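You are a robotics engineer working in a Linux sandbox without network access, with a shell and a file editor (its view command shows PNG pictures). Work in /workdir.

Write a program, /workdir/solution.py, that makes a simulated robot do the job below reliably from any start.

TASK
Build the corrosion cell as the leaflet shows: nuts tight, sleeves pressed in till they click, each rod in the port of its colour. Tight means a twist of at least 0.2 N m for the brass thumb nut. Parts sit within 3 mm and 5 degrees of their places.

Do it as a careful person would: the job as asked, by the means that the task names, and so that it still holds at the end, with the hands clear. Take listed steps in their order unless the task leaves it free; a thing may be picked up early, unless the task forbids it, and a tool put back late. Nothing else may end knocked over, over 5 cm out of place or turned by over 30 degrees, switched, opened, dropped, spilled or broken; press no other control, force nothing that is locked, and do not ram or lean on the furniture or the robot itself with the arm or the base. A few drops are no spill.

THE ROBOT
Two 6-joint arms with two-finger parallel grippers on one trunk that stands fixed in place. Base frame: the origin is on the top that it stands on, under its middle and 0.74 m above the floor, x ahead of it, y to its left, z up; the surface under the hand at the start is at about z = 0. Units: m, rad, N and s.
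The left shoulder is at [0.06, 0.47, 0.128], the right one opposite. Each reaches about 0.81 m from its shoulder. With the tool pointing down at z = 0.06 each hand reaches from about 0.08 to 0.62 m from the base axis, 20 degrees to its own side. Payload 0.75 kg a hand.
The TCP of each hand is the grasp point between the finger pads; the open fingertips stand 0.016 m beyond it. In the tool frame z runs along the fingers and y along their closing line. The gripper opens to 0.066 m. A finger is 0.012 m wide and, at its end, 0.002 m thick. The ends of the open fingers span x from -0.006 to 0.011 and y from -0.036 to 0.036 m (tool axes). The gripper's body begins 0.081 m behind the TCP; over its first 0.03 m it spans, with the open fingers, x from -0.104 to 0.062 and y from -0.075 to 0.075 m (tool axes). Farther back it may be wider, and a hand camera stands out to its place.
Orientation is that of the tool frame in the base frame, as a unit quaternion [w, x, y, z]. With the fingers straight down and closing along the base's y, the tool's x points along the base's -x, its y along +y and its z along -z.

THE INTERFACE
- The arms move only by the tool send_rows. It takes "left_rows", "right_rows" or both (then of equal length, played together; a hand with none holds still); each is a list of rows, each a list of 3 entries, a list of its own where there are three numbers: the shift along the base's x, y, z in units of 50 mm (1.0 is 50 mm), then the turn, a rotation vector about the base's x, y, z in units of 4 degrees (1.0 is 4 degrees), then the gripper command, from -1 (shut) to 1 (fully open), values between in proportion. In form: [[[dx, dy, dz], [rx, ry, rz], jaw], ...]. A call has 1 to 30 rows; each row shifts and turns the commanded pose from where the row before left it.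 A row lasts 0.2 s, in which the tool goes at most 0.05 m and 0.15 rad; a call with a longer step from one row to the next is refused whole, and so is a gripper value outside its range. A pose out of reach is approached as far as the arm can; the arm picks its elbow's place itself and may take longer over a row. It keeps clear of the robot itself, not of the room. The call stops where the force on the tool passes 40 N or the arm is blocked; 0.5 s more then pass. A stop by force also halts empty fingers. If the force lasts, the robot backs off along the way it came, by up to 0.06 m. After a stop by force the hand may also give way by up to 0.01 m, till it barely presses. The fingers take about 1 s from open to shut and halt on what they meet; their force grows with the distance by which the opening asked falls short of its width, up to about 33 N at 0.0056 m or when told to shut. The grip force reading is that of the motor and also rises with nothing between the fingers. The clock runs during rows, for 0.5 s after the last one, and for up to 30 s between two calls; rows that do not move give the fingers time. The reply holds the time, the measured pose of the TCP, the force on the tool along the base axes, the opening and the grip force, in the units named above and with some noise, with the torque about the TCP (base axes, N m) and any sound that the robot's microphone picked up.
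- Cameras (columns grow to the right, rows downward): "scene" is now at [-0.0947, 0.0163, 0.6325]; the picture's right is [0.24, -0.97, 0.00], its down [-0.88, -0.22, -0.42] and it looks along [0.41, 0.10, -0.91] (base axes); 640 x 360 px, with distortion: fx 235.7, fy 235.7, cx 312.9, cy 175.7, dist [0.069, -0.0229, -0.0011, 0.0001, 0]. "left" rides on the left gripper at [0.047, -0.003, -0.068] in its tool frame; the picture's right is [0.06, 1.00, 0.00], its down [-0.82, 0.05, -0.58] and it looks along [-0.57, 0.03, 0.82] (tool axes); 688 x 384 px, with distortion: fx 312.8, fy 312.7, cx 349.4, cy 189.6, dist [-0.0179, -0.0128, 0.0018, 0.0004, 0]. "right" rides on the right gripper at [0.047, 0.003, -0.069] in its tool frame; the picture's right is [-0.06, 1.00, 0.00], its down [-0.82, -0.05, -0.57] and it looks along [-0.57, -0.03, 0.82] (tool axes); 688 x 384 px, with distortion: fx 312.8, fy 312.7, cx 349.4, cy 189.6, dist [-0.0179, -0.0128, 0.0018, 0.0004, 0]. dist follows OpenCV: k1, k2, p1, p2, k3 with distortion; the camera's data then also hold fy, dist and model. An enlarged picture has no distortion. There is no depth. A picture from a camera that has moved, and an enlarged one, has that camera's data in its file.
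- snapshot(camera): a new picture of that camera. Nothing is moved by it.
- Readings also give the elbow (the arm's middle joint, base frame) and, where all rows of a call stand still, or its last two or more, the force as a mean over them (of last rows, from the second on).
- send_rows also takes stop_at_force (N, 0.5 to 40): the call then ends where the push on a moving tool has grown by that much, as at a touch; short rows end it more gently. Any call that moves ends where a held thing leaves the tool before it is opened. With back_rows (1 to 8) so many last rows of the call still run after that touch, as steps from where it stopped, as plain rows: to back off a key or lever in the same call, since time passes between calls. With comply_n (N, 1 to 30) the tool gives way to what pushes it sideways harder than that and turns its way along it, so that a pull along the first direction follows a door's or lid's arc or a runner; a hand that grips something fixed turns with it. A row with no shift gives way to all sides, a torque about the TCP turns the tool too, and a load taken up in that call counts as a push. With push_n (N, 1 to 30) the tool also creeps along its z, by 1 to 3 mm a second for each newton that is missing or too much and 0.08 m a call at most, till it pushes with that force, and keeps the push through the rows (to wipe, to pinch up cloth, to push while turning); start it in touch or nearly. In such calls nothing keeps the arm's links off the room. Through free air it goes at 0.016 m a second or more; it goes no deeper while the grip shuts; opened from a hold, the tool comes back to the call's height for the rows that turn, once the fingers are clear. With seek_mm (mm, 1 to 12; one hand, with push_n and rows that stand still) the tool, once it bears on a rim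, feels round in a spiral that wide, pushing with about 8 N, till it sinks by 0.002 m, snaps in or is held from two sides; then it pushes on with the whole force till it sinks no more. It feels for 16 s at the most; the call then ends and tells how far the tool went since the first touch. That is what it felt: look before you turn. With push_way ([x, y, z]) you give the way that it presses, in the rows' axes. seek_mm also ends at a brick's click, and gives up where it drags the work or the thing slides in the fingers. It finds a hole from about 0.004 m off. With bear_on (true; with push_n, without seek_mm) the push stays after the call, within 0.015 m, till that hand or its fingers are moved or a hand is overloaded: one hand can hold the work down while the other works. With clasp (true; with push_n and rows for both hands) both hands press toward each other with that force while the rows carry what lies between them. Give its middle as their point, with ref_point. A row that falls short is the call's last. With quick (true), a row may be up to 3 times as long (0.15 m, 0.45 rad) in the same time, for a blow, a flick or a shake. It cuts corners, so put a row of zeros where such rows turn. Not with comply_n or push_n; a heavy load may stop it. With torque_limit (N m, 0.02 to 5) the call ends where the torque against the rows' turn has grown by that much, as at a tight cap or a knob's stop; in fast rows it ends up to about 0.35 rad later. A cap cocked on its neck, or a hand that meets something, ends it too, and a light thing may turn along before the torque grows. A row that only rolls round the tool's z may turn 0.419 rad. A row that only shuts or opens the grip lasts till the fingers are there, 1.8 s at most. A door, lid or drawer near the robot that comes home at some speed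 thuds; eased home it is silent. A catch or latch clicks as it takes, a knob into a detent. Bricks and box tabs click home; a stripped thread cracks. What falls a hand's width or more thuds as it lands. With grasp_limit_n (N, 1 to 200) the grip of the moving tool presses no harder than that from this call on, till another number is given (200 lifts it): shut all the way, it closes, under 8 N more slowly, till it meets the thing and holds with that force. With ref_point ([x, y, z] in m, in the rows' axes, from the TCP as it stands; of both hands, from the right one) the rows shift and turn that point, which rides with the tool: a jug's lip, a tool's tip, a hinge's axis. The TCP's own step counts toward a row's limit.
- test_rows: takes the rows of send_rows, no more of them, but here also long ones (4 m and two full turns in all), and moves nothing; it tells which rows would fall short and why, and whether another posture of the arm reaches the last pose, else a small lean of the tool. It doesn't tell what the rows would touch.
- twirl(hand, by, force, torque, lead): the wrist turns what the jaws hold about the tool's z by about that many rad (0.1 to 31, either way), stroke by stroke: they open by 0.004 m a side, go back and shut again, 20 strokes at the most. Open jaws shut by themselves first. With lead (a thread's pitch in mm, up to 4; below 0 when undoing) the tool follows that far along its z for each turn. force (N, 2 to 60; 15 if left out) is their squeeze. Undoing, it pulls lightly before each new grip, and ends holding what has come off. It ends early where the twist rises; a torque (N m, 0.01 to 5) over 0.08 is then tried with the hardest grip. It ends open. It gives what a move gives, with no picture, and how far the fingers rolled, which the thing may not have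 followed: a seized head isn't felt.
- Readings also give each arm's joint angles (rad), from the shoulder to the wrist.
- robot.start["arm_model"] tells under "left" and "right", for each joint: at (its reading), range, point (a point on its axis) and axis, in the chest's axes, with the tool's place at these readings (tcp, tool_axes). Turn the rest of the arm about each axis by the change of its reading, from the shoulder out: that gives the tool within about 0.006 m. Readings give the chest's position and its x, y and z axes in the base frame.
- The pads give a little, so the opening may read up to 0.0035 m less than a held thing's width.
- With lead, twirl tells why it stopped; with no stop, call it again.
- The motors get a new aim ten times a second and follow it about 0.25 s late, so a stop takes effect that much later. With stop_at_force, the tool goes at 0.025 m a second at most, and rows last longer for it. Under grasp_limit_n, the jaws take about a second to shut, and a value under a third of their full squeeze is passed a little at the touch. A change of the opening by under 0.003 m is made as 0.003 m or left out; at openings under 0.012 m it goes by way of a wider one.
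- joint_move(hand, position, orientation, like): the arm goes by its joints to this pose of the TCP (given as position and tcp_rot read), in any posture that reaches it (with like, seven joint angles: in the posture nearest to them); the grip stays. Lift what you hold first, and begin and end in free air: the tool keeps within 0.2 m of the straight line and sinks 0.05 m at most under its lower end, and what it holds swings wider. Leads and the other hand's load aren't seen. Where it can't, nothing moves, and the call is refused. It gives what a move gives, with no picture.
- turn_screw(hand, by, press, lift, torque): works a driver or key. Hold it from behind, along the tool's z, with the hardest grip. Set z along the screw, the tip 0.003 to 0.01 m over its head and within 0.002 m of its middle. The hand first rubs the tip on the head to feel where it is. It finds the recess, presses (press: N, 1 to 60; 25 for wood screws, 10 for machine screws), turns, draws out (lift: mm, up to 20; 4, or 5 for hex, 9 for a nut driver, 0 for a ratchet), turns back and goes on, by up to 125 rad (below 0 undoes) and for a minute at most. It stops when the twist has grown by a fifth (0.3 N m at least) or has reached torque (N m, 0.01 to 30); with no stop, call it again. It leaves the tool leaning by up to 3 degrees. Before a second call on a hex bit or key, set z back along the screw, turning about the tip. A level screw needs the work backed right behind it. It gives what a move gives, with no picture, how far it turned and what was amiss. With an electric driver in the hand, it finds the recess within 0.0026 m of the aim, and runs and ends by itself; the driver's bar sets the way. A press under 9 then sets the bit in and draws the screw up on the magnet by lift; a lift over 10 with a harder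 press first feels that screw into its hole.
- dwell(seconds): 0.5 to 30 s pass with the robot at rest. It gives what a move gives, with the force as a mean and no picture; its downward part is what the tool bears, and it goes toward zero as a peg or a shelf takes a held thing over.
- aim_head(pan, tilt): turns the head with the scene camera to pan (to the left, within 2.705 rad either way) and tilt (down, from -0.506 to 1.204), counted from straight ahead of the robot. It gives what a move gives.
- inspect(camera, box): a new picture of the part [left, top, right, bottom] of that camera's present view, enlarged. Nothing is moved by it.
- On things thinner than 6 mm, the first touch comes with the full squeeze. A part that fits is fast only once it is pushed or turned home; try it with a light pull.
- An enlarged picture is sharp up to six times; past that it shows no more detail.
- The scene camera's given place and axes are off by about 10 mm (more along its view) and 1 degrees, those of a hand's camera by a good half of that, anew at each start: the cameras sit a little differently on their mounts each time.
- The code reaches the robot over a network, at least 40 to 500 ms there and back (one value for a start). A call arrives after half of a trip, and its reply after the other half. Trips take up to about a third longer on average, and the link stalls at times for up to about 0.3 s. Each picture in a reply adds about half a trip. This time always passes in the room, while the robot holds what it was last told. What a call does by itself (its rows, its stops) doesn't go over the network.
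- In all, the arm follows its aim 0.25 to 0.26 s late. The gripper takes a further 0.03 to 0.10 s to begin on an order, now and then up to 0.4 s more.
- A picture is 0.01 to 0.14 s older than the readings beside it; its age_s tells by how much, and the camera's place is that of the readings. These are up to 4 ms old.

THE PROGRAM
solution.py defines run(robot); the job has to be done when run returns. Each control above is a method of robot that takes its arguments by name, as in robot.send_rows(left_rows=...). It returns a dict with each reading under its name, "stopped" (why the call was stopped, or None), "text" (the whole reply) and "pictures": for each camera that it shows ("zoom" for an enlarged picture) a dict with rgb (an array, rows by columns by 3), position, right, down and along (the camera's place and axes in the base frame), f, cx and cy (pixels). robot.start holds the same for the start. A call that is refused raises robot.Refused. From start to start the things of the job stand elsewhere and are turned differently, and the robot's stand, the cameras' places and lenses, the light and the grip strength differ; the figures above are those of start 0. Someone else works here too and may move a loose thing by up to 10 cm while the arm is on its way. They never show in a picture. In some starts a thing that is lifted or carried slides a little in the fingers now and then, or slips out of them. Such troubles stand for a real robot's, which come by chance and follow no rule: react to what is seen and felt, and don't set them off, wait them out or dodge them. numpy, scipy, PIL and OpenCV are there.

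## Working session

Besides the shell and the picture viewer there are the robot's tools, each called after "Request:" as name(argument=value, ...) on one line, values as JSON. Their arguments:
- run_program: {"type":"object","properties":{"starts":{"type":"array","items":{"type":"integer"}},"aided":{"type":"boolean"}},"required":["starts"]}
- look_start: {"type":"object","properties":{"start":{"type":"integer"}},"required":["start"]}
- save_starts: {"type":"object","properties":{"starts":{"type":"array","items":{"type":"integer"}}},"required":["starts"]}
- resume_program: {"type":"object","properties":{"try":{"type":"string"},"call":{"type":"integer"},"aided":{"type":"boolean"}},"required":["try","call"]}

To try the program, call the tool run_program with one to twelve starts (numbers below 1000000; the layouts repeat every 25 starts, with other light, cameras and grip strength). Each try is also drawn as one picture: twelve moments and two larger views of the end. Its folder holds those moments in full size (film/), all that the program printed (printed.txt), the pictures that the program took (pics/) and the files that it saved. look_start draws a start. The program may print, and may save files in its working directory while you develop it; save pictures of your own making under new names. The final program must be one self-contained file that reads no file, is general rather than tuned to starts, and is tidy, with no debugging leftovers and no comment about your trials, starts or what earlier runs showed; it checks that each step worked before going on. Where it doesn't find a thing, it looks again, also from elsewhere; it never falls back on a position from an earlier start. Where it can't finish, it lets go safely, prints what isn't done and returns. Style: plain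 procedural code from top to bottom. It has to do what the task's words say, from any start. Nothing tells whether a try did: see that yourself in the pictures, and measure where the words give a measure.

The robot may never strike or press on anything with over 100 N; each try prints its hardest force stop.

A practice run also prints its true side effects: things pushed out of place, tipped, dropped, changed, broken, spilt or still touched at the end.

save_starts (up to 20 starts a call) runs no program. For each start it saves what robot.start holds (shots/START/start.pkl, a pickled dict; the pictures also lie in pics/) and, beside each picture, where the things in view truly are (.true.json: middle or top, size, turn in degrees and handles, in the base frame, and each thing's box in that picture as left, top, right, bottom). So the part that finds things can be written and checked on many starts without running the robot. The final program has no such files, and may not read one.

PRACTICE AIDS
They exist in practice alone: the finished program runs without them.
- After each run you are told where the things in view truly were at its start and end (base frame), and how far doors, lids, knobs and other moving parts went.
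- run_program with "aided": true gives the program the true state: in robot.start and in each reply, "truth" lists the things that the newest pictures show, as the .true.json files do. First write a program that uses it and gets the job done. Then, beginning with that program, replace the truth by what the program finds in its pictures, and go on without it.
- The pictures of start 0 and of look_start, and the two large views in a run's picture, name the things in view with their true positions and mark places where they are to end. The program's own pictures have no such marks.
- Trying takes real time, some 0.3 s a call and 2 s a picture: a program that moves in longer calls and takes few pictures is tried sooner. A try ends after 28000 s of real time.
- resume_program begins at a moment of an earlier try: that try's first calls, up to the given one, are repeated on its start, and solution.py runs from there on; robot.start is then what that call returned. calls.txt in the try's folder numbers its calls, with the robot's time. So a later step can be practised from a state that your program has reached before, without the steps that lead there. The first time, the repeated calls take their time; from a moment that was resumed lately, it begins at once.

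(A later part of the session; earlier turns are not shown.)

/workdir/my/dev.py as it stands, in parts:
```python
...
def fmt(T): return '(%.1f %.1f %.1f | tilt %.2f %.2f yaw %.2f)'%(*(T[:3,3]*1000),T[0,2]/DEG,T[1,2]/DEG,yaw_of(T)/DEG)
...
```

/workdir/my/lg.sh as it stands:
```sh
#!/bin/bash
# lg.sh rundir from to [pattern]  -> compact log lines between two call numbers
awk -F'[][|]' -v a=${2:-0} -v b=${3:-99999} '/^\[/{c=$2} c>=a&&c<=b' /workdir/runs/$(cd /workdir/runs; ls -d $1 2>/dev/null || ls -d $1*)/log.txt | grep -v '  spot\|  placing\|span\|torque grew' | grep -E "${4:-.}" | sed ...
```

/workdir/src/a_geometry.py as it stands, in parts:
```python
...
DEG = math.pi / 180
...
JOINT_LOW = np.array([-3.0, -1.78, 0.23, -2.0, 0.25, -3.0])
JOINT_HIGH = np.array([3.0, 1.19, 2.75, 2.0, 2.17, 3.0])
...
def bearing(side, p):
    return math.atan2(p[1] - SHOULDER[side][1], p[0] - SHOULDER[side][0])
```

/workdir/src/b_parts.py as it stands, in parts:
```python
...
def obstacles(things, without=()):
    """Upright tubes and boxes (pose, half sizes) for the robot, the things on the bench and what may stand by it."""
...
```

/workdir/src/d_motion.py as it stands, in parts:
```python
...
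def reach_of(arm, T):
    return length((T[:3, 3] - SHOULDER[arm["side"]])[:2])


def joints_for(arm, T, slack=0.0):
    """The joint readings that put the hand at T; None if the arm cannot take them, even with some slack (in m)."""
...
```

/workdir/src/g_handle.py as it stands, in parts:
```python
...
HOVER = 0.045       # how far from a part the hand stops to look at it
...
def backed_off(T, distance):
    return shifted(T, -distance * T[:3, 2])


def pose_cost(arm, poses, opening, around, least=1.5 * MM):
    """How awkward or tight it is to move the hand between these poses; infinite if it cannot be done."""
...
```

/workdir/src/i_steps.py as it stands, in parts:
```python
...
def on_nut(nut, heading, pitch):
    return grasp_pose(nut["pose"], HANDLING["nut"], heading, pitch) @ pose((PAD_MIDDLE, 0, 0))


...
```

```bash
cd /workdir; cat src/d_motion.py src/e_look.py; sed -n 140,175p src/b_parts.py
```

```text
# ---------------------------------------------------------------- moving

ENCODER_STEP = 2 * math.pi / 4096
DITHER = (1.6, -1.4, 1.2, -1.0, 0.8, -0.5, 0.0)
SHOULDER_JOINT = np.eye(6)[1]
STIFFNESS = np.array([43, 240, 210, 10, 30, 9])     # of the joints, in N m/rad
SLACK = 0.005               # by so much a move may pass the limits that its plan had to keep
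SMALL_PARTS = 0.018         # a route keeps above this height, for parts that have not been seen


class Trouble(Exception):
    """A step did not work out as planned."""


def new_arm(robot, side, things, sounds):
    arm = {"robot": robot, "side": side, "things": things, "sounds": sounds, "parked": False,
           "opening": FULL_OPENING, "load": None, "hold": None, "grip": None, "slim": 0.0,
           "base": np.eye(4), "offsets": np.zeros(6), "bias": np.zeros(6), "drift": np.zeros(3),
           "given": CAMERA_MOUNT[side], "fingers": CAMERA_MOUNT[side], "mount": CAMERA_MOUNT[side], "sightings": [],
           "tint": tint_of(robot.start["pictures"][side])}
    take_reply(arm, robot.start)
    lose_command(arm)
    return arm


def listen(arm, reply):
    for line in reply["text"].splitlines():
        if "heard" in line:
            arm["sounds"] += re.findall(r"snap|click|pop", line)
    return reply


def clicks(arm):
    """How many push fits have been heard to click home and not to pop out again."""
    return len(arm["sounds"]) - 2 * arm["sounds"].count("pop")


def encoders(arm):
    """The angles of the arm's six joints as its last move left them."""
    q = np.array(arm["reply"][arm["side"] + "_joint angles"])[[0, 1, 3, 4, 5, 6]]
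    return np.round(q / ENCODER_STEP) * ENCODER_STEP * ((-1, 1, 1, -1, 1, -1) if arm["side"] == "left" else 1)


def take_reply(arm, reply):
    arm["reply"] = reply
    arm["q"] = encoders(arm)
    arm["width"] = reply[arm["side"] + "_gripper_width"]
    arm["force"] = np.array(reply[arm["side"] + "_ft_force"])
    return listen(arm, reply)


def hand_at(arm, q=None):
    """Where the hand truly is at these joint readings (the latest, if none are given)."""
    return arm["base"] @ forward(arm["side"], (arm["q"] if q is None else q) + arm["offsets"])


def camera_at(arm, q=None):
    return hand_at(arm, q) @ arm["mount"]


def reach_of(arm, T):
    return length((T[:3, 3] - SHOULDER[arm["side"]])[:2])


def joints_for(arm, T, slack=0.0):
    """The joint readings that put the hand at T; None if the arm cannot take them, even with some slack (in m)."""
    q = backward(arm["side"], inverse(arm["base"]) @ T)
    if q is None or (q < JOINT_LOW - 5 * slack).any() or (q > JOINT_HIGH + 5 * slack).any():
        return None
    q = q - arm["offsets"]
    return None if reach_of(arm, T) < 0.27 and room_at_base(arm["side"], q) < -2 * MM - slack else q


def need_joints(arm, T):
    q = joints_for(arm, T, SLACK)
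    if q is None:
        raise Trouble("a pose is out of the %s arm's reach" % arm["side"])
    return q


def strain(q):
    """How awkward a posture is: nearly stretched, twisted or close to a joint's end."""
    return (6 * max(0, 0.8 - q[2]) ** 2 + 25 * max(0, 0.56 - q[2]) + 0.3 * q[3] ** 2 + 0.02 * q[5] ** 2
            + 8 * max(0, abs(q[5]) - 2.8) + 8 * max(0, q[4] - 2.05) + 3 * max(0, 0.6 - q[4])
            + 6 * max(0, q[2] - 2.65) + 4 * max(0, -1.3 - q[1]))


def leverage(q):
    """The lever, in m, with which the arm's weight bears on its shoulder."""
    return (rot_y(q[1]) @ UPPER_ARM)[0] + 0.62 * FOREARM * math.sin(q[1] + q[2])


def friction(q):
    """How far each joint trails its command, in rad."""
    return np.array([2.5, 3.3 + 35 * abs(leverage(q)), 8, 3.3, 4.5, 2]) * 0.001


def command_for(arm, q):
    """The pose to command so that the sagging joints come to rest at q."""
    return forward(arm["side"], q - arm["bias"] - np.array([0, 68 * leverage(q) - 2, 6, 0, 2.5, 0]) * 0.001)


def lose_command(arm):
    """After a stop the arm holds about the pose that it stood in, but its command is not known exactly."""
    arm["aim"], arm["command"], arm["sure"] = arm["q"].copy(), command_for(arm, arm["q"]), False


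def regain_command(arm):
    """Sets the commanded pose outright, in free air."""
    side, arm["bias"] = arm["side"], np.zeros(6)
    T = command_for(arm, arm["aim"])
    x, y, z, w = Rotation.from_matrix(T[:3, :3]).as_quat().tolist()
    try:
        reply = arm["robot"].joint_move(hand=side, position=T[:3, 3].tolist(), orientation=[w, x, y, z],
                                        like=list(arm["reply"][side + "_joint angles"]))
        arm["sure"] = not take_reply(arm, reply)["stopped"]
    except arm["robot"].Refused:
        pass
    arm["command"] = T


def rows_between(poses, opening):
    """Rows that lead through these poses."""
    rows, jaw = [], float(np.clip(2 * opening / FULL_OPENING - 1, -1, 1))
    for A, B in zip(poses, poses[1:]):
        shift, turn = B[:3, 3] - A[:3, 3], rot_log(B[:3, :3] @ A[:3, :3].T)
        rolls = length(shift) < 1e-9 and length(np.cross(turn, A[:3, 2])) < 1e-9
        n = max(1, math.ceil(max(length(shift) / 0.048, length(turn) / (0.41 if rolls else 0.145))))
        rows += [[np.round(shift / n / 0.05, 7).tolist(), np.round(turn / n / (4 * DEG), 7).tolist(), jaw]] * n
    return rows


def play(arm, path, **options):
    """Runs the joints through a path, a row for each step. Returns why it stopped, or None."""
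    commands = [arm["command"]] + [command_for(arm, q) for q in path]
    rows, arm["parked"] = rows_between(commands, arm["opening"]), False
    for i in range(0, len(rows), 30):
        reply = take_reply(arm, arm["robot"].send_rows(**{arm["side"] + "_rows": rows[i:i + 30]}, **options))
        if reply["stopped"] or "push_n" in options or "out of reach" in reply["text"]:
            lose_command(arm)
            return reply["stopped"]
    arm["aim"], arm["command"] = np.array(path[-1]), commands[-1]
    return None


def play_freely(arm, path):
    stopped = play(arm, path)
    if stopped:
        raise Trouble("the %s arm was stopped on its way: %s" % (arm["side"], stopped))


def set_opening(arm, opening, **options):
    arm["opening"] = opening
    return play(arm, [arm["aim"]], **options)


def shut(arm, force=200):
    set_opening(arm, 0.0, grasp_limit_n=force)


def roll(arm, to, step=0.4, **options):
    """Turns the last joint alone."""
    start = arm["aim"][5]
    angles = np.linspace(start, to, 1 + math.ceil(abs(to - start) / step + 1e-6))
    return play(arm, [np.r_[arm["aim"][:5], a] for a in angles], **options)


def learn_sag(arm, gain):
    """Takes over a share of the gap between the joints' readings and what the command should give."""
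    gap = gain * (arm["q"] - arm["aim"])
    arm["aim"], arm["bias"] = arm["aim"] + gap, arm["bias"] + gap


def against_friction(start, path):
    """The path with each joint led by its friction while it moves, and centred again at the end."""
    steps = np.diff(np.vstack([start] + list(path)), axis=0)
    lead = friction(path[-1]) * np.tanh(steps * len(path) / 0.002)
    return list(np.array(path) + lead) + [path[-1] + lead[-1], path[-1]]


def poses_toward(arm, T, step):
    """Poses on the straight way from where the hand is aimed to T."""
    A = hand_at(arm, arm["aim"])
    shift, turn = T[:3, 3] - A[:3, 3], rot_log(T[:3, :3] @ A[:3, :3].T)
    n = max(1, math.ceil(max(length(shift) / step, length(turn) / (step * 5))))
    return [pose(A[:3, 3] + shift * t, rot_exp(turn * t) @ A[:3, :3]) for t in np.arange(1, n + 1) / n]


def straight_path(arm, T, step):
    return [need_joints(arm, P) for P in poses_toward(arm, T, step)]


def glide(arm, T, step=0.012):
    """Moves the hand straight to T."""
    play_freely(arm, against_friction(arm["aim"], straight_path(arm, T, step)))


def can_glide(arm, T, step):
    on_the_way = [joints_for(arm, P, SLACK) for P in poses_toward(arm, T, step)]
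    return all(q is not None for q in on_the_way + [joints_for(arm, T)])


def lift(arm, height):
    """Raises the hand from where it stands: straight while the arm reaches, and the rest at the shoulder."""
    T = hand_at(arm)
    straight = next(h for h in np.linspace(height, 0, 9) if h == 0 or can_glide(arm, raised(T, h), 0.01))
    if straight > 0:
        glide(arm, raised(T, straight), 0.01)
    if straight < height:
        play_freely(arm, [arm["aim"] - SHOULDER_JOINT * (height - straight) * t for t in (0.7, 1.4, 2.1)])


def settle(arm, T, level=1.0 * MM, height=1.5 * MM, tries=4):
    """Corrects the hand till it reads as being at T."""
    for attempt in range(tries):
        error = hand_at(arm)[:3, 3] - T[:3, 3]
        if length(error[:2]) < level and abs(error[2]) < height:
            return
        learn_sag(arm, 0.9 if attempt == 0 else 0.6)
        glide(arm, T)


def balls_of(arm):
    balls = hand_points(arm, max(arm["opening"], arm["width"]))
    return balls if arm["load"] is None else np.vstack([balls, load_points(arm["load"]["kind"], arm["grip"])])


def ways_up(arm, q, gap):
    """Ever longer chains of postures that rise from q: straight where that is clear, else aslant or at the shoulder."""
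    chains = [[q]]
    for height in (0.04, 0.04, 0.05, 0.06, 0.07):
        last = chains[-1][-1]
        sideways = [(0, 0)] + [polar(0.4 * height, a) for a in np.arange(6) * math.pi / 3]
        ups = [joints_for(arm, shifted(hand_at(arm, last), (x, y, height))) for x, y in sideways]
        ups = [up for up in ups if up is not None and up[2] > 0.55 and abs(up - last).max() < 0.8]
        ups.append(last + (0, -0.12, 0, 0, min(0.1, max(0, 2.12 - last[4])), 0))
        rooms = [min(0.025, gap(up), 0.006 + gap((last + up) / 2), 0.009 + gap((3 * last + up) / 4)) for up in ups]
        chains.append(chains[-1] + [next(up for up, room in zip(ups, rooms) if room > max(rooms) - 0.003)])
    return chains


def route(arm, goal):
    """Joint waypoints to the goal that keep clear of everything, by way of raised poses where needed."""
    side, start, balls = arm["side"], arm["aim"], balls_of(arm)
    tubes, boxes = obstacles(arm["things"], [arm["load"]])
    around = np.vstack([tubes, (0, 0, -1, SMALL_PARTS, 9, -1)]), boxes
    gap = lambda q: clearance(side, q, hand_at(arm, q), balls, around)
    ends = [(hand_at(arm, q)[:3, 3], min(gap(q), 0.015) - 0.002) for q in (start, goal)]

    @functools.cache
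    def is_clear(a, b, margin):
        a, b = np.array(a), np.array(b)
        n = 2 + int(length((b - a) * (0.6, 0.6, 0.45, 0.2, 0.22, 0.11)) / 0.012)
        for t in sorted(np.arange(1, n + 1) / n, key=lambda t: (t * 7.3) % 1):
            q = a + (b - a) * t
            p = hand_at(arm, q)[:3, 3]
            if gap(q) < min([margin] + [g + 0.15 * max(0, length(p - e) - 0.02) for e, g in ends]):
                return False
        return True

    ups, downs = ways_up(arm, start, gap), ways_up(arm, goal, gap)
    for across, rising in ((0.022, 0.022), (0.022, 0.008), (0.022, 0.0), (0.01, 0.0), (0.003, -0.003)):
        for i, j in sorted(np.ndindex(6, 6), key=lambda ij: (sum(ij), abs(ij[0] - ij[1]))):
            way = ups[i] + downs[j][::-1]
            legs = [(tuple(a), tuple(b)) for a, b in zip(way, way[1:])]
            if is_clear(*legs.pop(i), across) and all(is_clear(*leg, rising) for leg in legs):
                note('route',across,rising,(i,j,[round(gap(q)*1e3) for q in way])) if rising<0.02 else 0
                return way
    raise Trouble("the %s arm finds no clear way" % side)


def travel_joints(arm, goal):
    """Goes to a posture by a clear route, easing in and out."""
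    way = np.array(route(arm, goal))
    marks = [0.0]
    for a, b in zip(way, way[1:]):
        A, B = forward(arm["side"], a), forward(arm["side"], b)
        marks.append(marks[-1] + max(1e-6, length(B[:3, 3] - A[:3, 3]) / 0.04, abs(b - a).max() / 0.14))
    n = math.ceil(marks[-1] * (1.0 if arm["load"] is None else 1.3)) + 3
    pace = np.minimum(1.0, np.minimum(np.arange(1, n + 1), np.arange(n, 0, -1)) / 3)
    at = np.cumsum(pace) / pace.sum() * marks[-1]
    path = np.stack([np.interp(at, marks, way[:, j]) for j in range(6)], 1)
    shake = [goal + (friction(goal) + 0.0015) * a for a in DITHER[2:]]
    if arm["sure"]:
        play_freely(arm, list(path[:-1]) + shake)
    else:
        play_freely(arm, path)
        regain_command(arm)
        play_freely(arm, shake)
    learn_sag(arm, 0.8)


def travel(arm, T):
    park(arm["other"])
    travel_joints(arm, need_joints(arm, T))


def park(arm):
    """Lifts the arm out of the other's way and of the scene camera's view."""
    if not arm["parked"]:
        travel_joints(arm, np.array([0.55 if arm["side"] == "left" else -0.55, -0.35, 1.5, 0.0, 1.75, 0.0]))
        arm["parked"] = True


# ---------------------------------------------------------------- the hand cameras

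UPRIGHT = 0.004                 # how far, in rad, a standing part may seem to lean to a calibrated camera
LOOK = np.array([-0.31, 0.0, 0.951])    # the line of sight, in the tool's axes, that stays clear of the fingers


def finger_mask(view, hand, opening):
    mask = np.zeros(view["size"][::-1], np.uint8)
    for s in (1, -1):
        corners = [(x * MM, s * (y * MM + opening / 2), (16 - h) * MM) for h in (0, 20, 40, 58)
                   for x in finger_section(h)[:2] for y in finger_section(h)[2:]]
        pixels = np.clip(project(view, apply(hand, corners)), -4000, 4000)
        cv2.fillConvexPoly(mask, cv2.convexHull(pixels.astype(np.int32)), 1)
    return cv2.dilate(mask, np.ones((3, 3), np.uint8), iterations=2 + int(view["f"][0] / 300))


def zoom_box(view, points, least):
    """The box of a camera's whole picture that holds these points, at least `least` pixels wide."""
    pixels = np.clip(project(view, points), 0, view["size"])
    shape = view["size"] / view["size"][0]
    span = min(view["size"][0], max(least, *((np.ptp(pixels, axis=0) + 16) / shape))) * shape
    corner = np.clip((pixels.min(0) + pixels.max(0) - span) / 2, 0, view["size"] - span)
    return [int(v) for v in (*corner, *(corner + span))]


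def given_shift(arm, picture):
    """How far from its usual place on the hand a picture says that the camera sits."""
    side = arm["side"]
    return apply(inverse(forward(side, encoders(arm))), picture["position"]) - CAMERA_MOUNT[side][:3, 3]


def look(arm, points=None):
    """A calibrated view from the hand's camera, enlarged on these points if some are given.

    The pose that the picture gives for its camera tells the joints' angles more finely than their readings do.
    """
    side, robot = arm["side"], arm["robot"]
    box = None
    if points is not None:
        box = zoom_box(make_view(robot.start["pictures"][side], camera_at(arm)), points, 120)
    if box is None or box[2] - box[0] > 600:
        picture = listen(arm, robot.snapshot(camera=side))["pictures"][side]
    else:
        picture = listen(arm, robot.inspect(camera=side, box=box))["pictures"]["zoom"]
    q = backward(side, given_pose(picture) @ inverse(arm["given"]))
    if q is not None and abs(q - arm["q"]).max() < 0.03:
        arm["q"] = q
    view = make_view(picture, camera_at(arm), arm["tint"])
    hidden = finger_mask(view, hand_at(arm), arm["width"])
    return dict(view, hidden=hidden, q=arm["q"], given=given_pose(picture), shift=given_shift(arm, picture))


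def extent(kind, T, margin=0.0):
    """The corners of a box round a part."""
    r, top = MODELS[kind]["radius"] + margin, MODELS[kind]["top"]
    return apply(T, [polar(r, a) + (z,) for a in np.arange(8) * math.pi / 4 for z in (0, top)])


def finger_edges(opening):
    t = np.linspace(0.08, 0.95, 16)[:, None]
    lines = [(edge + (0, opening / 2, 0)) * (1, s, 1) for s in (1, -1) for edge in FINGER_EDGES]
    return (np.vstack([a + (b - a) * t for a, b in lines]),
            np.vstack([np.tile((b - a) / length(b - a), (len(t), 1)) for a, b in lines]))


def calibrate_fingers(arm):
    """Finds the fingers in the hand's own camera, which sits differently on its mount each time."""
    side, views = arm["side"], []
    for opening in (0.02, FULL_OPENING):
        set_opening(arm, opening)
        picture = arm["robot"].inspect(camera=side, box=[170, 90, 530, 290])["pictures"]["zoom"]
        views.append(dict(make_view(picture, CAMERA_MOUNT[side]), edges=finger_edges(arm["width"])))
    steps = lattice(-1, 1, -1, 1, -1, 1, 1) * (0.008, 0.008, 0.012)
    guesses = [pose(CAMERA_MOUNT[side][:3, :3] @ step) for step in steps]
    T, share, _ = max((fit_edges(views, lambda T, view: view["edges"], guess, [0.007] * 3 + [0.012] * 3, 0.006, 12)
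                       for guess in guesses), key=lambda fit: fit[1])
    note('fingers',side,'%.2f'%share,[v['edges'][0][16,1]*2e3 for v in views],difference(np.eye(4),T)*1e3)
    if share < 0.42:
        return False
    arm["mount"] = arm["fingers"] = inverse(T) @ CAMERA_MOUNT[side]
    return True


def robust_fit(misfit, x, priors):
    """Gauss-Newton steps on residuals in units of their spread; large ones, but for the priors, count less."""
    for _ in range(3):
        r = misfit(x)
        J = np.stack([(misfit(x + 1e-5 * e) - r) / 1e-5 for e in np.eye(len(x))], 1)
        w = np.ones(len(r))
        for _ in range(5):
            step = np.linalg.lstsq(J * w[:, None], -r * w, rcond=None)[0]
            w[priors:] = (1 + ((r + J @ step)[priors:] / 2.5) ** 2) ** -0.5
        x = x + step
    return x


def calibrate_arm(arm):
    """Fits the joints' offsets and the camera's mount to all sightings of large parts so far."""
    side, sightings = arm["side"], arm["sightings"]
    shift = np.mean([s["shift"] for s in sightings], axis=0)
    arm["given"] = shifted(CAMERA_MOUNT[side], shift if length(shift) > MM else 0)
    for s in sightings:
        q = backward(side, s["given"] @ inverse(arm["given"]))
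        s["q"] = s["q"] if q is None else q
    marks = {s["mark"]: inverse(arm["base"]) @ camera_at(arm, s["q"]) @ s["seen"] for s in sightings}
    spread = np.array([0.001, 0.006, 0.008, 0.04, 0.04, 0.04, 0.002, 0.001, 0.003, 0.005, 0.008, 0.005])

    def unpack(x):
        places = {mark: upright(T[0, 3] + d[0], T[1, 3] + d[1], 0, yaw_of(T) + d[2])
                  for (mark, T), d in zip(marks.items(), x[12:].reshape(-1, 3))}
        return x[:6], nudged(np.eye(4), x[6:12]) @ arm["fingers"], places

    def misfit(x):
        offsets, mount, places = unpack(x)
        return np.concatenate([x[:12] / spread] + [
            s["weight"] @ difference(s["seen"], inverse(forward(side, s["q"] + offsets) @ mount) @ places[s["mark"]])
            for s in sightings])

    x = np.r_[arm["offsets"], difference(np.eye(4), arm["mount"] @ inverse(arm["fingers"])), np.zeros(3 * len(marks))]
    arm["offsets"], arm["mount"], places = unpack(robust_fit(misfit, x, 12))
    return {mark: arm["base"] @ T for mark, T in places.items()}


def add_sighting(arm, view, T, covariance, mark):
    floor = np.diag([0.2 * MM] * 3 + [0.001] * 3) ** 2
    arm["sightings"].append({"q": view["q"], "given": view["given"], "shift": view["shift"], "mark": mark,
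                             "seen": inverse(view["camera"]) @ T,
                             "weight": np.linalg.inv(np.linalg.cholesky(covariance + floor))})
    return calibrate_arm(arm)[mark]


def viewpoint(arm, target, distance, heading=0.0, pitch=0.0, margin=0.02):
    """A clear pose that has the camera look at a point, with about this heading (from the arm's own) and pitch."""
    side, balls, around = arm["side"], balls_of(arm), obstacles(arm["things"], [arm["load"]])
    wishes = [(abs(turn) + 2.5 * abs(lean) + 12 * far, turn, lean, far)
              for turn in np.arange(-9, 9) * 20 * DEG for lean in np.arange(-3, 5) * 10 * DEG
              for far in (0, 0.04, 0.09)]
    best = None
    for cost, turn, lean, far in sorted(wishes):
        if best is not None and cost >= best[0]:
            break
        R = tool_axes(bearing(side, target) + heading + turn, pitch + lean)
        T = pose(target - R @ (LOOK * (distance + far) + CAMERA_MOUNT[side][:3, 3]), R)
        q = joints_for(arm, T)
        if q is not None and (best is None or cost + strain(q) < best[0]):
            if clearance(side, q, T, balls, around) > margin:
                best = (cost + strain(q), T)
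    if best is None:
        raise Trouble("the %s arm finds no place to look from" % side)
    return best[1]


def screens(things, part):
    """The things near a part that may hide some of it."""
    return [(MODELS[t["kind"]]["solids"], t["pose"]) for t in things
            if t is not part and t["kind"] in MODELS and t["pose"] is not None and apart(t["pose"], part["pose"]) < 0.2]


def cell_mark(things):
    """The part by which the cell is best seen."""
    return the(things, "stand" if loose(things, "lid") else "lid")


def set_pose(things, part, T):
    """Gives a part a new pose, or None; the parts of the cell move as one."""
    part["pose"] = T
    if part["seat"] is not None:
        for thing in things:
            if thing["seat"] is not None:
                thing["pose"] = None if T is None else T @ inverse(part["seat"]) @ thing["seat"]


# ---------------------------------------------------------------- keeping clear

FULL_OPENING = 66 * MM
SPARE = 6 * MM      # by so much the balls that cover the gripper's body exceed it
TIP = np.array([2.5, 0.0, 16.0]) * MM
FINGER_EDGES = np.array([[(7.5, 1.73, 16), (14.91, 17.79, -20)], [(7.5, -0.08, 16), (-2.5, -0.08, 16)],
                         [(-2.5, -0.08, 16), (-18.71, 4.6, -30)]]) * MM
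ROBOT_FEET = [(0, 0, 0, 0.03, 0.055, -1), (0, 0, 0, 0.13, 0.045, -1)] + [
    (x, y, 0, top, radius, -1) for x, y, _ in SHOULDER.values() for top, radius in ((0.02, 0.112), (0.16, 0.062))]
MAST = (pose((-0.08, 0, 0.36), rot_y(-0.31)), (0.035, 0.035, 0.3))
SURROUNDINGS = [(pose(middle), (1.0, 1.0, 0.25)) for middle in ((0, 1.64, 0), (0, -1.64, 0), (-1.18, 0, 0))]


def finger_section(h):
    """Least and most x and y of a shut finger, h mm behind its tip."""
    return -2.5 - 0.352 * h, 7.5 + 0.21 * h + 0.4 * max(0, h - 48), 0.1 * h, min(1.7 + 0.446 * h, 14 + 0.13 * h)


def lattice(x0, x1, y0, y1, z0, z1, step):
    axes = [np.linspace(a, b, int(math.ceil((b - a) / step)) + 1) for a, b in ((x0, x1), (y0, y1), (z0, z1))]
    return np.stack(np.meshgrid(*axes), -1).reshape(-1, 3)
```

```bash
cd /workdir; cat > my/t_lean.py <<'EOF'
exec(open('/workdir/my/dev.py').read())
def note(*a): pass
job=pickle.load(open('/workdir/runs/074_start299/states/334.pkl','rb'))['job']; things=job['things']
nut=max((t for t in things if t['kind']=='nut'),key=lambda t:t['pose'][0,3]); print(fmt(nut['pose']),JOINT_LOW,JOINT_HIGH)
around=obstacles(things,[nut])
for arm in job['arms']:
    print(arm['side'],fmt(arm['base']),arm['offsets']*1e3,'reach',reach_of(arm,nut['pose']))
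    for p in np.arange(4,16.1,1.5):
        T=on_nut(nut,bearing(arm['side'],nut['pose'][:3,3]),p*DEG); q=joints_for(arm,T); h=joints_for(arm,backed_off(T,HOVER))
        print('  %.1f'%p,q,h,pose_cost(arm,[T,backed_off(T,HOVER)],0.04,around),pose_cost(arm,[T],0.04,around))
EOF
python3 my/t_lean.py; sed -n 1,168p src/a_geometry.py | sed -n 85,168p
```

```text
(442.3 -12.2 111.7 | tilt 0.00 0.00 yaw 106.84) [-3.   -1.78  0.23 -2.    0.25 -3.  ] [3.   1.19 2.75 2.   2.17 3.  ]
right (0.0 0.0 0.0 | tilt 0.00 0.00 yaw 0.00) [  0.     5.19  -9.07 -66.77 -35.8  -55.47] reach 0.5964293256639432
  4.0 None None inf inf
  5.5 None None inf inf
  7.0 None None inf inf
  8.5 [0.88 0.89 0.47 0.07 1.67 0.06] None inf 3.61045646386987
  10.0 [0.88 0.84 0.58 0.07 1.59 0.06] [0.88 0.88 0.35 0.07 1.78 0.06] 7.317631745383965 1.0652721503723508
  11.5 [0.88 0.79 0.67 0.07 1.52 0.06] [0.88 0.79 0.53 0.07 1.66 0.06] 1.9515875911562413 0.8966079427577736
  13.0 [0.88 0.76 0.74 0.07 1.46 0.06] [0.88 0.73 0.64 0.07 1.58 0.06] 0.9489677646900774 0.8240877377939847
  14.5 [0.88 0.72 0.81 0.07 1.4  0.06] [0.88 0.68 0.73 0.07 1.51 0.06] 0.839232490400344 0.8135312961133717
  16.0 [0.88 0.69 0.86 0.07 1.34 0.06] [0.88 0.64 0.81 0.07 1.45 0.06] 0.8234192593272336 0.8234192593272336
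left (24.6 1.1 0.0 | tilt 0.00 0.00 yaw -1.75) [ 0.    4.17  0.06  1.04 26.94 60.9 ] reach 0.6153671389666807
  4.0 None None inf inf
  5.5 None None inf inf
  7.0 [-0.92  0.9   0.45  0.01  1.64 -0.11] None inf 4.2359437491988725
  8.5 [-0.92  0.84  0.56  0.01  1.56 -0.11] None inf 1.1048168372224507
  10.0 [-0.92  0.8   0.65  0.01  1.49 -0.11] [-0.92  0.81  0.48  0.01  1.65 -0.11] 3.306353333607768 0.9146193976099456
  11.5 [-0.92  0.76  0.72  0.01  1.43 -0.12] [-0.93  0.74  0.61  0.01  1.56 -0.11] 1.0174107905203684 0.8263093296308069
  13.0 [-0.92  0.73  0.79  0.01  1.37 -0.12] [-0.93  0.69  0.7   0.01  1.49 -0.12] 0.8611944597193548 0.8031102623975468
  14.5 [-0.93  0.7   0.85  0.01  1.31 -0.12] [-0.93  0.65  0.78  0.01  1.42 -0.12] 0.8145689096912971 0.8124630381777846
  16.0 [-0.93  0.67  0.9   0.02  1.26 -0.12] [-0.93  0.61  0.85  0.02  1.36 -0.12] 0.8223729826477624 0.8223729826477624
def tilt_of(T):
    return math.acos(min(1.0, max(-1.0, T[2, 2])))


def fallen(T):
    return tilt_of(T) > 7 * DEG


def wrap(a):
    return (a + math.pi) % (2 * math.pi) - math.pi


def polar(radius, angle):
    return radius * math.cos(angle), radius * math.sin(angle)


def length(v):
    return float(np.linalg.norm(v))


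def apart(A, B):
    """Level distance between two poses."""
    return length(A[:2, 3] - B[:2, 3])


# ---------------------------------------------------------------- the arms

SHOULDER = {"left": np.array([0.06, 0.47, 0.128]), "right": np.array([0.06, -0.47, 0.128])}
UPPER_ARM = np.array([0.05955, 0.0, 0.3])
FOREARM = 0.3
HAND = 0.1997
JOINT_LOW = np.array([-3.0, -1.78, 0.23, -2.0, 0.25, -3.0])
JOINT_HIGH = np.array([3.0, 1.19, 2.75, 2.0, 2.17, 3.0])
RAIL = [(x, y, -0.078) for x in (-0.029, 0.029) for y in (-0.075, 0.0, 0.075)]
FINGER_BACKS = [(0, -0.023, 0), (0, 0.023, 0)]
# The robot keeps these points of the gripper, at these heights, so far from the axis of the arm's base.
KEEP_OUT = [(RAIL, (0, 0.178), (0.116, 0.116)), (FINGER_BACKS, (0.015, 0.045, 0.105), (0.118, 0.133, 0.133))]
CAMERA_MOUNT = {
    side: pose((0.047, -0.0027 * s, -0.0688), rot_z(-3.44 * DEG * s) @ rot_y(-0.6125) @ rot_z(math.pi / 2))
    for side, s in (("left", 1), ("right", -1))}


def forward(side, q):
    R = rot_z(q[0]) @ rot_y(q[1])
    p = SHOULDER[side] + R @ UPPER_ARM
    R = R @ rot_y(q[2])
    p = p + R[:, 2] * FOREARM
    R = R @ rot_z(q[3]) @ rot_y(q[4]) @ rot_z(q[5])
    return pose(p + R[:, 2] * HAND, R)


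def backward(side, T):
    """Joint angles for a tool pose, elbow up; None beyond the arm's length."""
    w = T[:3, 3] - T[:3, 2] * HAND - SHOULDER[side]
    upper, crook = length(UPPER_ARM), math.atan2(UPPER_ARM[0], UPPER_ARM[2])
    c = (w @ w - upper ** 2 - FOREARM ** 2) / (2 * upper * FOREARM)
    if abs(c) > 1:
        return None
    bend = math.acos(c)
    waist = math.atan2(w[1], w[0])
    lean = math.atan2(math.hypot(w[0], w[1]), w[2]) - math.atan2(FOREARM * math.sin(bend), upper + FOREARM * c)
    M = (rot_z(waist) @ rot_y(lean + bend)).T @ T[:3, :3]
    return np.array([waist, lean - crook, bend + crook, math.atan2(M[1, 2], M[0, 2]),
                     math.acos(min(1.0, max(-1.0, M[2, 2]))), math.atan2(M[2, 1], -M[2, 0])])


def room_at_base(side, q):
    """How much nearer the robot lets the gripper's rail and fingers come to the arm's own base."""
    T, rooms = forward(side, q), []
    for points, heights, radii in KEEP_OUT:
        x, y, z = (apply(T, points) - SHOULDER[side] * (1, 1, 0)).T
        rooms.append((np.hypot(x, y) - np.interp(z, heights, radii, right=-1)).min())
    return min(rooms)


def tool_axes(heading, pitch=0.0):
    """Fingers down, the camera looking toward heading; with pitch the fingertips lead that way."""
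    return rot_z(heading) @ rot_y(math.pi - pitch)


def bearing(side, p):
    return math.atan2(p[1] - SHOULDER[side][1], p[0] - SHOULDER[side][0])
```

```bash
cd /workdir; W=200 my/lg.sh 074_start124 94 330
```

```text
94 STEP install_next ['jar'] 
94 PLAN jar left [280. 0.] 1.0080171349510765 0
97 measure jar #20 (170.4 77.4 0.5 | 0 0 0.0) 0.63 
97 above grain 0.62
100 closed in (-0.2 -0.1 0.3 | 0 -0.4 -0.1)
101 measure jar #21 (169.6 76.1 0.7 | 0 0.1 0.0) 0.60 
101 above grain 0.53
102 closed 0.0035 33.0
104 load jar #22 0.66 [ 1.16 0.51 -1.63 -0.94 -0.75 0.73] (170.1 78.3 39.5 | -0.6 0.1 -0.4) 
105 > send_rows F [-0.1, 0.7, -0.2] w 0 | stopped in row 6 (left hand): the held thing left the tool; the commanded pose is now the measured one
105 TROUBLE the left arm was stopped on its way: stopped in row 6 (left hand): the held thing left the tool; the commanded pose is now the measured one File "solution.py", line 833, in play_freely
107 STEP install_next ['jar'] 
120 scene view #23
120 searching ['jar'] []
120 PLAN jar None None inf 0
120 PLAN jar None None inf 1
120 PLAN jar None None inf 2
120 TROUBLE no hand can bring the jar to its place File "solution.py", line 2317, in install_next
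120 STEP install_next ['jar'] 
130 scene view #24
130 askew fits [-2.0, 5.0, 7.0, 10.0]
130 askew from afar jar #25 (261.5 92.1 -5.0 | 0.5 -0.5 -0.0) 
135 askew fits [-96.0, -91.0, -78.0, -42.0]
135 searching ['jar'] []
138 search view [ 558. -232. 0.] #26
140 search view [ 558. -412. 0.] #27
142 search view [486.49 -6.39 0. ] #28
144 search view [ 426.49 -126.39 0. ] #29
146 search view [ 180. -450. 0.] #30
146 PLAN jar None None inf 0
146 PLAN jar None None inf 1
146 PLAN jar None None inf 2
146 TROUBLE no hand can bring the jar to its place File "solution.py", line 2317, in install_next
148 STEP install_next ['jar'] 
159 scene view #31
159 searching ['jar'] []
159 PLAN jar None None inf 0
159 PLAN jar None None inf 1
159 PLAN jar None None inf 2
159 TROUBLE no hand can bring the jar to its place File "solution.py", line 2317, in install_next
159 STEP install_next ['jar'] 
169 scene view #32
169 searching ['jar'] []
169 PLAN jar None None inf 0
169 PLAN jar None None inf 1
169 PLAN jar None None inf 2
169 TROUBLE no hand can bring the jar to its place File "solution.py", line 2317, in install_next
169 STEP install_next ['jar'] 
179 scene view #33
179 searching ['jar'] []
179 PLAN jar None None inf 0
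179 PLAN jar None None inf 1
179 PLAN jar None None inf 2
179 TROUBLE no hand can bring the jar to its place File "solution.py", line 2317, in install_next
179 STEP install_next ['jar'] 
189 scene view #34
189 askew fits [0.0, 3.0, 14.0, 15.0]
189 askew from afar jar #35 (260.2 91.1 -2.2 | 0.4 0 -0.1) 
194 askew fits [-96.0, -88.0, -84.0, -46.0]
194 searching ['jar'] []
197 search view [ 558. -232. 0.] #36
199 search view [ 558. -412. 0.] #37
201 search view [486.49 -6.39 0. ] #38
203 search view [ 426.49 -126.39 0. ] #39
205 search view [ 180. -450. 0.] #40
205 PLAN jar right [ 0. -5.] 1.2977336914277857 0
207 measure jar #41 (259.6 -555.5 0.5 | 0 0 0.0) 0.43 
207 above grain 0.22
207 TROUBLE the jar is not where it was File "solution.py", line 1538, in locate
209 STEP install_next ['jar'] 
220 scene view #42
220 askew fits [-45.0, 13.0, 17.0, 25.0]
220 askew from afar jar #43 (262.2 92.5 -6.2 | 0.5 -0.5 -0.1) 
225 askew fits [-97.0, -85.0, -81.0, -51.0]
225 searching ['jar'] []
228 search view [ 558. -232. 0.] #44
230 search view [ 558. -412. 0.] #45
232 search view [486.49 -6.39 0. ] #46
234 search view [ 426.49 -126.39 0. ] #47
236 search view [ 180. -450. 0.] #48
238 search view [ 360. -450. 0.] #49
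238 PLAN jar right [330. -5.] 1.3048912203454515 0
240 measure jar #50 (500.8 -543.9 0.4 | 0 0.0 -0.0) 0.47 
240 above grain 0.03
240 TROUBLE the jar is not where it was File "solution.py", line 1538, in locate
242 STEP install_next ['jar'] 
253 scene view #51
253 askew fits [8.0, 17.0, 20.0, 24.0]
253 askew from afar jar #52 (261.8 92.6 -7.0 | 1.3 -0.4 -0.1) 
258 askew fits [-101.0, -75.0, -69.0, -46.0]
258 searching ['jar'] []
261 search view [ 558. -232. 0.] #53
263 search view [ 558. -412. 0.] #54
265 search view [486.49 -6.39 0. ] #55
267 search view [ 426.49 -126.39 0. ] #56
269 search view [ 180. -450. 0.] #57
269 PLAN jar right [130. 20.] 3.823424772330698 0
271 measure jar #58 (177.4 -553.7 0.1 | 0 0 0.0) 0.50 
271 above grain 0.28
271 TROUBLE the jar is not where it was File "solution.py", line 1538, in locate
273 STEP install_next ['jar'] 
284 scene view #59
284 askew fits [-30.0, 7.0, 11.0, 14.0]
284 askew from afar jar #60 (260.3 91.2 -2.5 | 0.3 0.1 -0.0) 
289 askew fits [-94.0, -93.0, -85.0, -37.0]
289 askew jar ['#61', '#62'] (258.7 89.8 0.1 | -0.3 0.6 -0.0) 
289 searching ['jar'] []
289 PLAN jar left [310. 0.] 1.009036312698444 0
291 measure jar #63 (257.9 90.5 -0.6 | 0.1 0.1 -0.0) 0.66 
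291 above grain 0.61
294 closed in (-1.0 -0.6 0.6 | 0 -0.1 0.3)
295 measure jar #64 (257.8 90.9 -0.2 | 0 0.0 -0.0) 0.61 
295 above grain 0.44
296 closed 0.0046 32.8
298 load jar #65 0.63 [ 1.08 -0.07 -1.43 -0.32 -0.4 0.64] (257.8 92.9 38.3 | -0.3 -0.1 -0.8) 
300 load jar #66 0.68 [-0.21 0.2 0.05 -0.03 0.02 -0.12] (376.4 -5.5 140.6 | -0.2 0.4 42.1) 
301 measure stand #67 (376.5 -6.5 -0.2 | 0 0 -3.0) 0.92 
304 load jar #68 0.70 [ 0.21 -0.16 -0.11 -0.22 -0.19 0.09] (378.6 -7.5 22.4 | -0.4 0 42.0) 
304 line_up [1.35 0.08] 7.2 [ 1.8 12.16 -20.99 0.56 17.43 -0.34]
306 line_up [ 0.18 -1.27] 2.4 [-0.4 9.39 -8.54 -1.47 3.99 -1.28]
308 line_up [ 1.37 -0.8 ] 2.2 [ 1. 6.6 -2.78 0.2 -2.29 -1.99]
310 line_up [-0.52 0.6 ] 4.4 [ 0.1 1.09 -0.73 -0.21 3.45 2.51]
312 line_up [-1.11 1.44] 3.2 [ 0.63 -1.49 7.76 -1.3 -0.82 2.92]
314 line_up [0.05 1.07] 3.6 [1.23 0.77 2.15 0.22 1.06 2.6 ]
316 line_up [-0.12 0.13] 7.0 [-0.42 -2.9 -2.12 0.85 2.78 0.31]
317 dipped to -4.0 of -6.4 [ 0.02 0.04 -4.02] [ 2.6 -2.2 -2.9]
318 sink 2.5 [-5.1 6.1 -5.3] 0.0046
319 sink 1.6 [ 2.8 -5.2 3.2] 0.0046
320 sink 1.0 [-8. 10.2 0.2] 0.0046
320 lowered to 1.0 [-0.21 -1.05 1.04] drift [0. 0. 0.]
325 measure stand #69 (375.9 -6.6 -0.1 | 0 0.0 -3.0) 0.93 
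326 measure jar #70 (376.5 -7.2 8.5 | 0 0 42.0) 0.70 
326 above grain 0.63
326 seated jar [ 0.55 -0.57 -0.47]
326 STEP install_next ['gasket'] 
326 PLAN gasket left [300. 0.] 2.07791794712901 0
328 measure gasket #71 (388.2 167.9 0 | 0 0 0.0) 0.94 
```

```bash
cd /workdir; cat src/h_survey.py
```

```text
# ---------------------------------------------------------------- looking round

# Heading and pitch of the views from which an arm is calibrated.
CALIBRATION_VIEWS = [(0, 0), (1.7, 0.1), (0, 0.4), (-1.7, -0.15), (-2.6, -0.3)]


def nearest_arm(job, point):
    return min(job["arms"], key=lambda arm: reach_of(arm, pose(point)))


def scene_view(job):
    """The whole bench as the scene camera sees it, with the arms out of the way."""
    robot = job["robot"]
    for arm in job["arms"]:
        park(arm)
    picture = robot.snapshot(camera="scene")["pictures"]["scene"]
    whole = make_view(picture, given_pose(picture) @ job["eye"])
    xs, ys = np.linspace(*BENCH[:2], 4), np.linspace(*BENCH[2:], 4)
    boxes = [zoom_box(whole, [(x, y, 0) for x in xs[i:i + 2] for y in ys[j:j + 2]], 107) for i, j in np.ndindex(3, 3)]
    view = mosaic([robot.inspect(camera="scene", box=box)["pictures"]["zoom"] for box in boxes], whole["camera"],
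                  job["tint"])
    note('scene view',dbg(view,'scene'))
    return view


def lookouts(job):
    """From where to search the bench by hand (arm, point, heading, pitch): under the lid and behind the rack first."""
    rack, stand = the(job["things"], "rack")["pose"], the(job["things"], "stand")["pose"]
    points = [] if rack is None else [apply(rack, (0.09, y, 0)) for y in (0.06, -0.12)]
    points += [] if stand is None else [stand[:3, 3] * (1, 1, 0) + d for d in ((0.11, 0, 0), (0.05, -0.12, 0))]
    points += [np.array([x, y, 0]) for y in (-0.45, -0.18, 0.15, 0.42) for x in (0.18, 0.36, 0.54)]
    sides = () if stand is None or loose(job["things"], "lid") else (-1.1, 1.1)
    return ([(arm, stand[:3, 3], heading, 0.3) for arm in job["arms"] for heading in sides]
            + [(nearest_arm(job, point), point, 0.0, 0.0) for point in points])


def look_closer(arm, weight, part, T):
    """Follows up a weak lead to a small part from nearer by, if the hand can get there."""
    place = place_under(part["kind"], T)
    try:
        nearer = viewpoint(arm, place, 0.14, 0.7, 0.0, 0.03)
    except Trouble:
        return weight, part, T
    travel(arm, nearer)
    note('closer')
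    weight, T = see_lie(arm, part, place)
    return weight, part, T


def search_from(job, lost, arm, point, heading, pitch):
    """Looks at a point of the bench with a hand's camera, and more closely at all that may be a lost small part.

    Returns the leads to small parts: the evidence, the part and the pose.
    """
    things, leads = job["things"], []
    try:
        place = viewpoint(arm, point, 0.28, heading, pitch, 0.04)
    except Trouble:
        return leads
    arm["opening"] = FULL_OPENING
    travel(arm, place)
    view = look(arm)
    note('search view',point*1e3,dbg(view,'search'))
    take_stock(things, view, whole=False)
    for part in lost:
        if "rod" in part["kind"] and part["pose"] is not None:
            part["pose"] = measure(arm, part, 0.012)
    for part in {part["name"]: part for part in lost if part["kind"] in SMALL and part["pose"] is None}.values():
        near = [p for p in stray_places(view, part, things) if length(p - view["camera"][:3, 3]) < 0.4]
        leads += [(weight, part, T) for weight, T in (see_lie(arm, part, p) for p in near) if T is not None]
    if all(weight < CLEAR_EVIDENCE for weight, _, _ in leads):
        leads = [look_closer(arm, *lead) for lead in leads]
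    return leads


def follow_leads(things, lost, leads, least):
    """Gives lost parts the poses of the best leads that have at least this much evidence."""
    for weight, like, T in sorted(leads, key=lambda lead: -lead[0]):
        part = next((part for part in lost if part["name"] == like["name"] and part["pose"] is None), None)
        if part is not None and weight >= least and not is_taken(things, part, T):
            part["pose"] = T


def find_askew(job, view, part):
    """Looks whether a large part has come down on something. Only the lid's pose is clear from a single view."""
    things, kind, views = job["things"], part["kind"], []
    view = hiding(view, [the(things, "leaflet")])
    T = fit_askew([view], kind, askew_places(view, kind, the(things, "stand")["pose"]))
    note('askew from afar',kind,dbg(view,'afar_'+kind,(kind,T),T=T),fmt(T),tru(kind,T)) if T is not None else 0
    if T is not None and kind != "lid":
        arm, part["pose"] = nearest_arm(job, T[:3, 3]), T
        arm["opening"] = FULL_OPENING
        for heading in (-0.8, 0.8):
            travel(arm, viewpoint(arm, T[:3, 3], 0.26, heading, 0.2, 0.04))
            views.append(look(arm, extent(kind, T, 0.02)))
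        part["pose"], T = None, fit_askew(views, kind, [T[:3, 3]])
        note('askew',kind,[dbg(v,'askew_'+kind,(kind,T),T=T) for v in views],fmt(T),tru(kind,T)) if T is not None else 0
    if T is not None and lowest(kind, T) > -5 * MM:
        part["pose"] = T if askew(kind, T) else upright(*T[:3, 3], yaw_of(T))


def find(job, wanted):
    """Looks for those of the wanted things that are lost: with the scene camera, then from place to place by hand."""
    things, hints, leads = job["things"], [], []
    wanted = [thing for thing in wanted if thing["seat"] is None or thing is cell_mark(things)]
    still_lost = lambda: [thing for thing in wanted if thing["pose"] is None]
    lost = still_lost()
    if not lost:
        return
    view = scene_view(job)
    take_stock(things, view)
    for part in lost:
        if part["kind"] in SMALL and part["pose"] is not None:
            hints.append(head_of(part["kind"], part["pose"]))
            part["pose"] = None
        elif part["kind"] in LARGE and len(part["tried"]) > (0 if part["pose"] is None else 1):
            find_askew(job, view, part)
    for part in lost:
        for place in stray_places(view, part, things)[:6] if part["kind"] in SMALL else ():
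            hints += [place] if all(length(place - hint) > 0.05 for hint in hints) else []
    note('searching',[t['name'] for t in lost],np.array(hints).reshape(-1,3)[:,:2].round(2).tolist())
    for lookout in [(nearest_arm(job, hint), hint, 0.0, 0.0) for hint in hints] + lookouts(job):
        if still_lost():
            leads += search_from(job, still_lost(), *lookout)
            follow_leads(things, lost, leads, CLEAR_EVIDENCE)
    follow_leads(things, lost, leads, LEAST_EVIDENCE)
    if still_lost():
        raise Trouble("not to be found: " + ", ".join(thing["name"] for thing in still_lost()))


def sight(arm, part, heading, pitch):
    """Looks at a large part from one more side, and calibrates the arm by all that it has seen."""
    kind, model = part["kind"], MODELS[part["kind"]]
    middle = apply(part["pose"], (0, 0, 0.6 * model["middle"]))
    travel(arm, viewpoint(arm, middle, 0.24 if kind == "lid" else 0.29, heading, pitch, 0.025))
    if not arm["sightings"] and not calibrate_fingers(arm):
        raise Trouble("the %s camera does not see its fingers" % arm["side"])
    T, share, _ = fit_part(look(arm), kind, part["pose"], 0.09, 0.04)
    if share > 0.4:
        view = look(arm, extent(kind, T, 0.008))
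        T, share, covariance = fit_closely(view, kind, T, part["pose"])
        note('sight',arm['side'],dbg(view,'cal_'+kind,(kind,T),T=T),fmt(T),'%.2f'%share,'was',fmt(part['pose']),tru(kind,T))
    if share < 0.6:
        set_pose(arm["things"], part, None)
        raise Trouble("the %s is not where it was" % kind)
    set_pose(arm["things"], part, add_sighting(arm, view, T, covariance, kind))


def calibrate(job, arm):
    """Calibrates an arm on the stand, and on the lid if it is the nearer. The second arm takes the first's frame."""
    things = job["things"]
    stand, lid = the(things, "stand"), the(things, "lid")
    find(job, [thing for thing in things if thing["kind"] not in ("nut", "sleeve")])
    marks = [stand, lid] if nearest_arm(job, lid["pose"][:3, 3]) is arm else [stand]
    marks.sort(key=lambda part: reach_of(arm, part["pose"]) + 0.1 * (part is lid))
    known = stand["pose"] if arm["other"]["sightings"] else None
    arm["sightings"] = []
    for part, views in zip(marks, (CALIBRATION_VIEWS, CALIBRATION_VIEWS[:2])):
        for heading, pitch in views:
            sight(arm, part, heading, pitch)
    if known is not None:
        arm["base"] = known @ inverse(stand["pose"]) @ arm["base"]
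    places = calibrate_arm(arm)
    misses = [length((camera_at(arm, s["q"]) @ s["seen"] - places[s["mark"]])[:3, 3]) for s in arm["sightings"]]
    note('calibrated',arm['side'],np.array(misses)*1e3,'given',np.mean([s['shift'] for s in arm['sightings']],0)*1e3,'offsets',arm['offsets']*1e3,'base',fmt(arm['base']))
    if max(misses) > 0.003 or apart(arm["base"], np.eye(4)) > 0.07:
        for other in job["arms"]:
            other["sightings"], other["base"] = [], np.eye(4)
        raise Trouble("the %s arm's views do not agree" % arm["side"])
    for kind, T in places.items():
        set_pose(things, the(things, kind), T)


def range_scene_camera(job):
    """Finds how far the scene camera is off along its view, by the size of the large round parts, and takes stock."""
    job["eye"] = np.eye(4)
    view = scene_view(job)

    def score(eye):
        moved, total = dict(view, camera=view["camera"] @ eye), 0.0
        for kind in ("stand", "gasket", "lid"):
            fits = [search_model(moved, plain(kind), upright(*place), 0.02, [0.004] * 3 + [0.025, 0.025, 0])[0]
                    for place in spots(moved, kind, 2, 0.0)]
            total += max([share - abs(T[2, 3]) / 0.05 for T, share, _ in fits], default=0.0)
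        return total

    job["eye"] = max((pose((0, 0, 0.015 * k)) for k in sorted(range(-4, 5), key=abs)), key=score)
    note('range',job['eye'][2,3])
    take_stock(job["things"], dict(view, camera=view["camera"] @ job["eye"]))


def calibrate_scene_camera(job):
    """Sets the scene camera right by the stand and the lid, and finds everything else again."""
    things, view = job["things"], scene_view(job)
    points, pixels = [], []
    for kind in KEYED:
        T, share, _ = fit_part(view, kind, the(things, kind)["pose"], 0.09, 0.04)
        if share < 0.6:
            set_pose(things, the(things, kind), None)
            raise Trouble("the %s is not where it was" % kind)
        edge = outline(MODELS[kind], T, view)[0][::20]
        points.append(apply(the(things, kind)["pose"], edge))
        pixels.append(project(view, apply(T, edge)))

    def misfit(x):
        error = project(dict(view, camera=nudged(view["camera"], x)), np.vstack(points)) - np.vstack(pixels)
        return np.r_[x / 0.015, error.ravel() / 1.5]

    x = robust_fit(misfit, robust_fit(misfit, np.zeros(6), 6), 6)
    note('eye',x*1e3,'misfit %.2f'%(1.5*abs(misfit(x)[6:]).max()))
    if abs(misfit(x)[6:]).max() > 3:
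        the(things, "lid")["pose"] = None
        raise Trouble("the scene camera and the hands' cameras do not agree")
    job["eye"] = nudged(job["eye"], x)
    for thing in things:
        thing["doubt"], thing["pose"] = 0.0, thing["pose"] if thing["kind"] in KEYED else None
    take_stock(things, dict(view, camera=nudged(view["camera"], x)))
    note('stock',*['\n   %s %s %s'%(t['name'],t['pose'] is not None and fmt(t['pose']),t['pose'] is not None and tru(t['kind'],t['pose'])) for t in things])


def calibrate_all(job):
    """Calibrates both arms and the scene camera."""
    for arm in job["arms"]:
        arm["sightings"], arm["base"] = [], np.eye(4)
    range_scene_camera(job)
    for arm in job["arms"]:
        calibrate(job, arm)
    calibrate_scene_camera(job)
```

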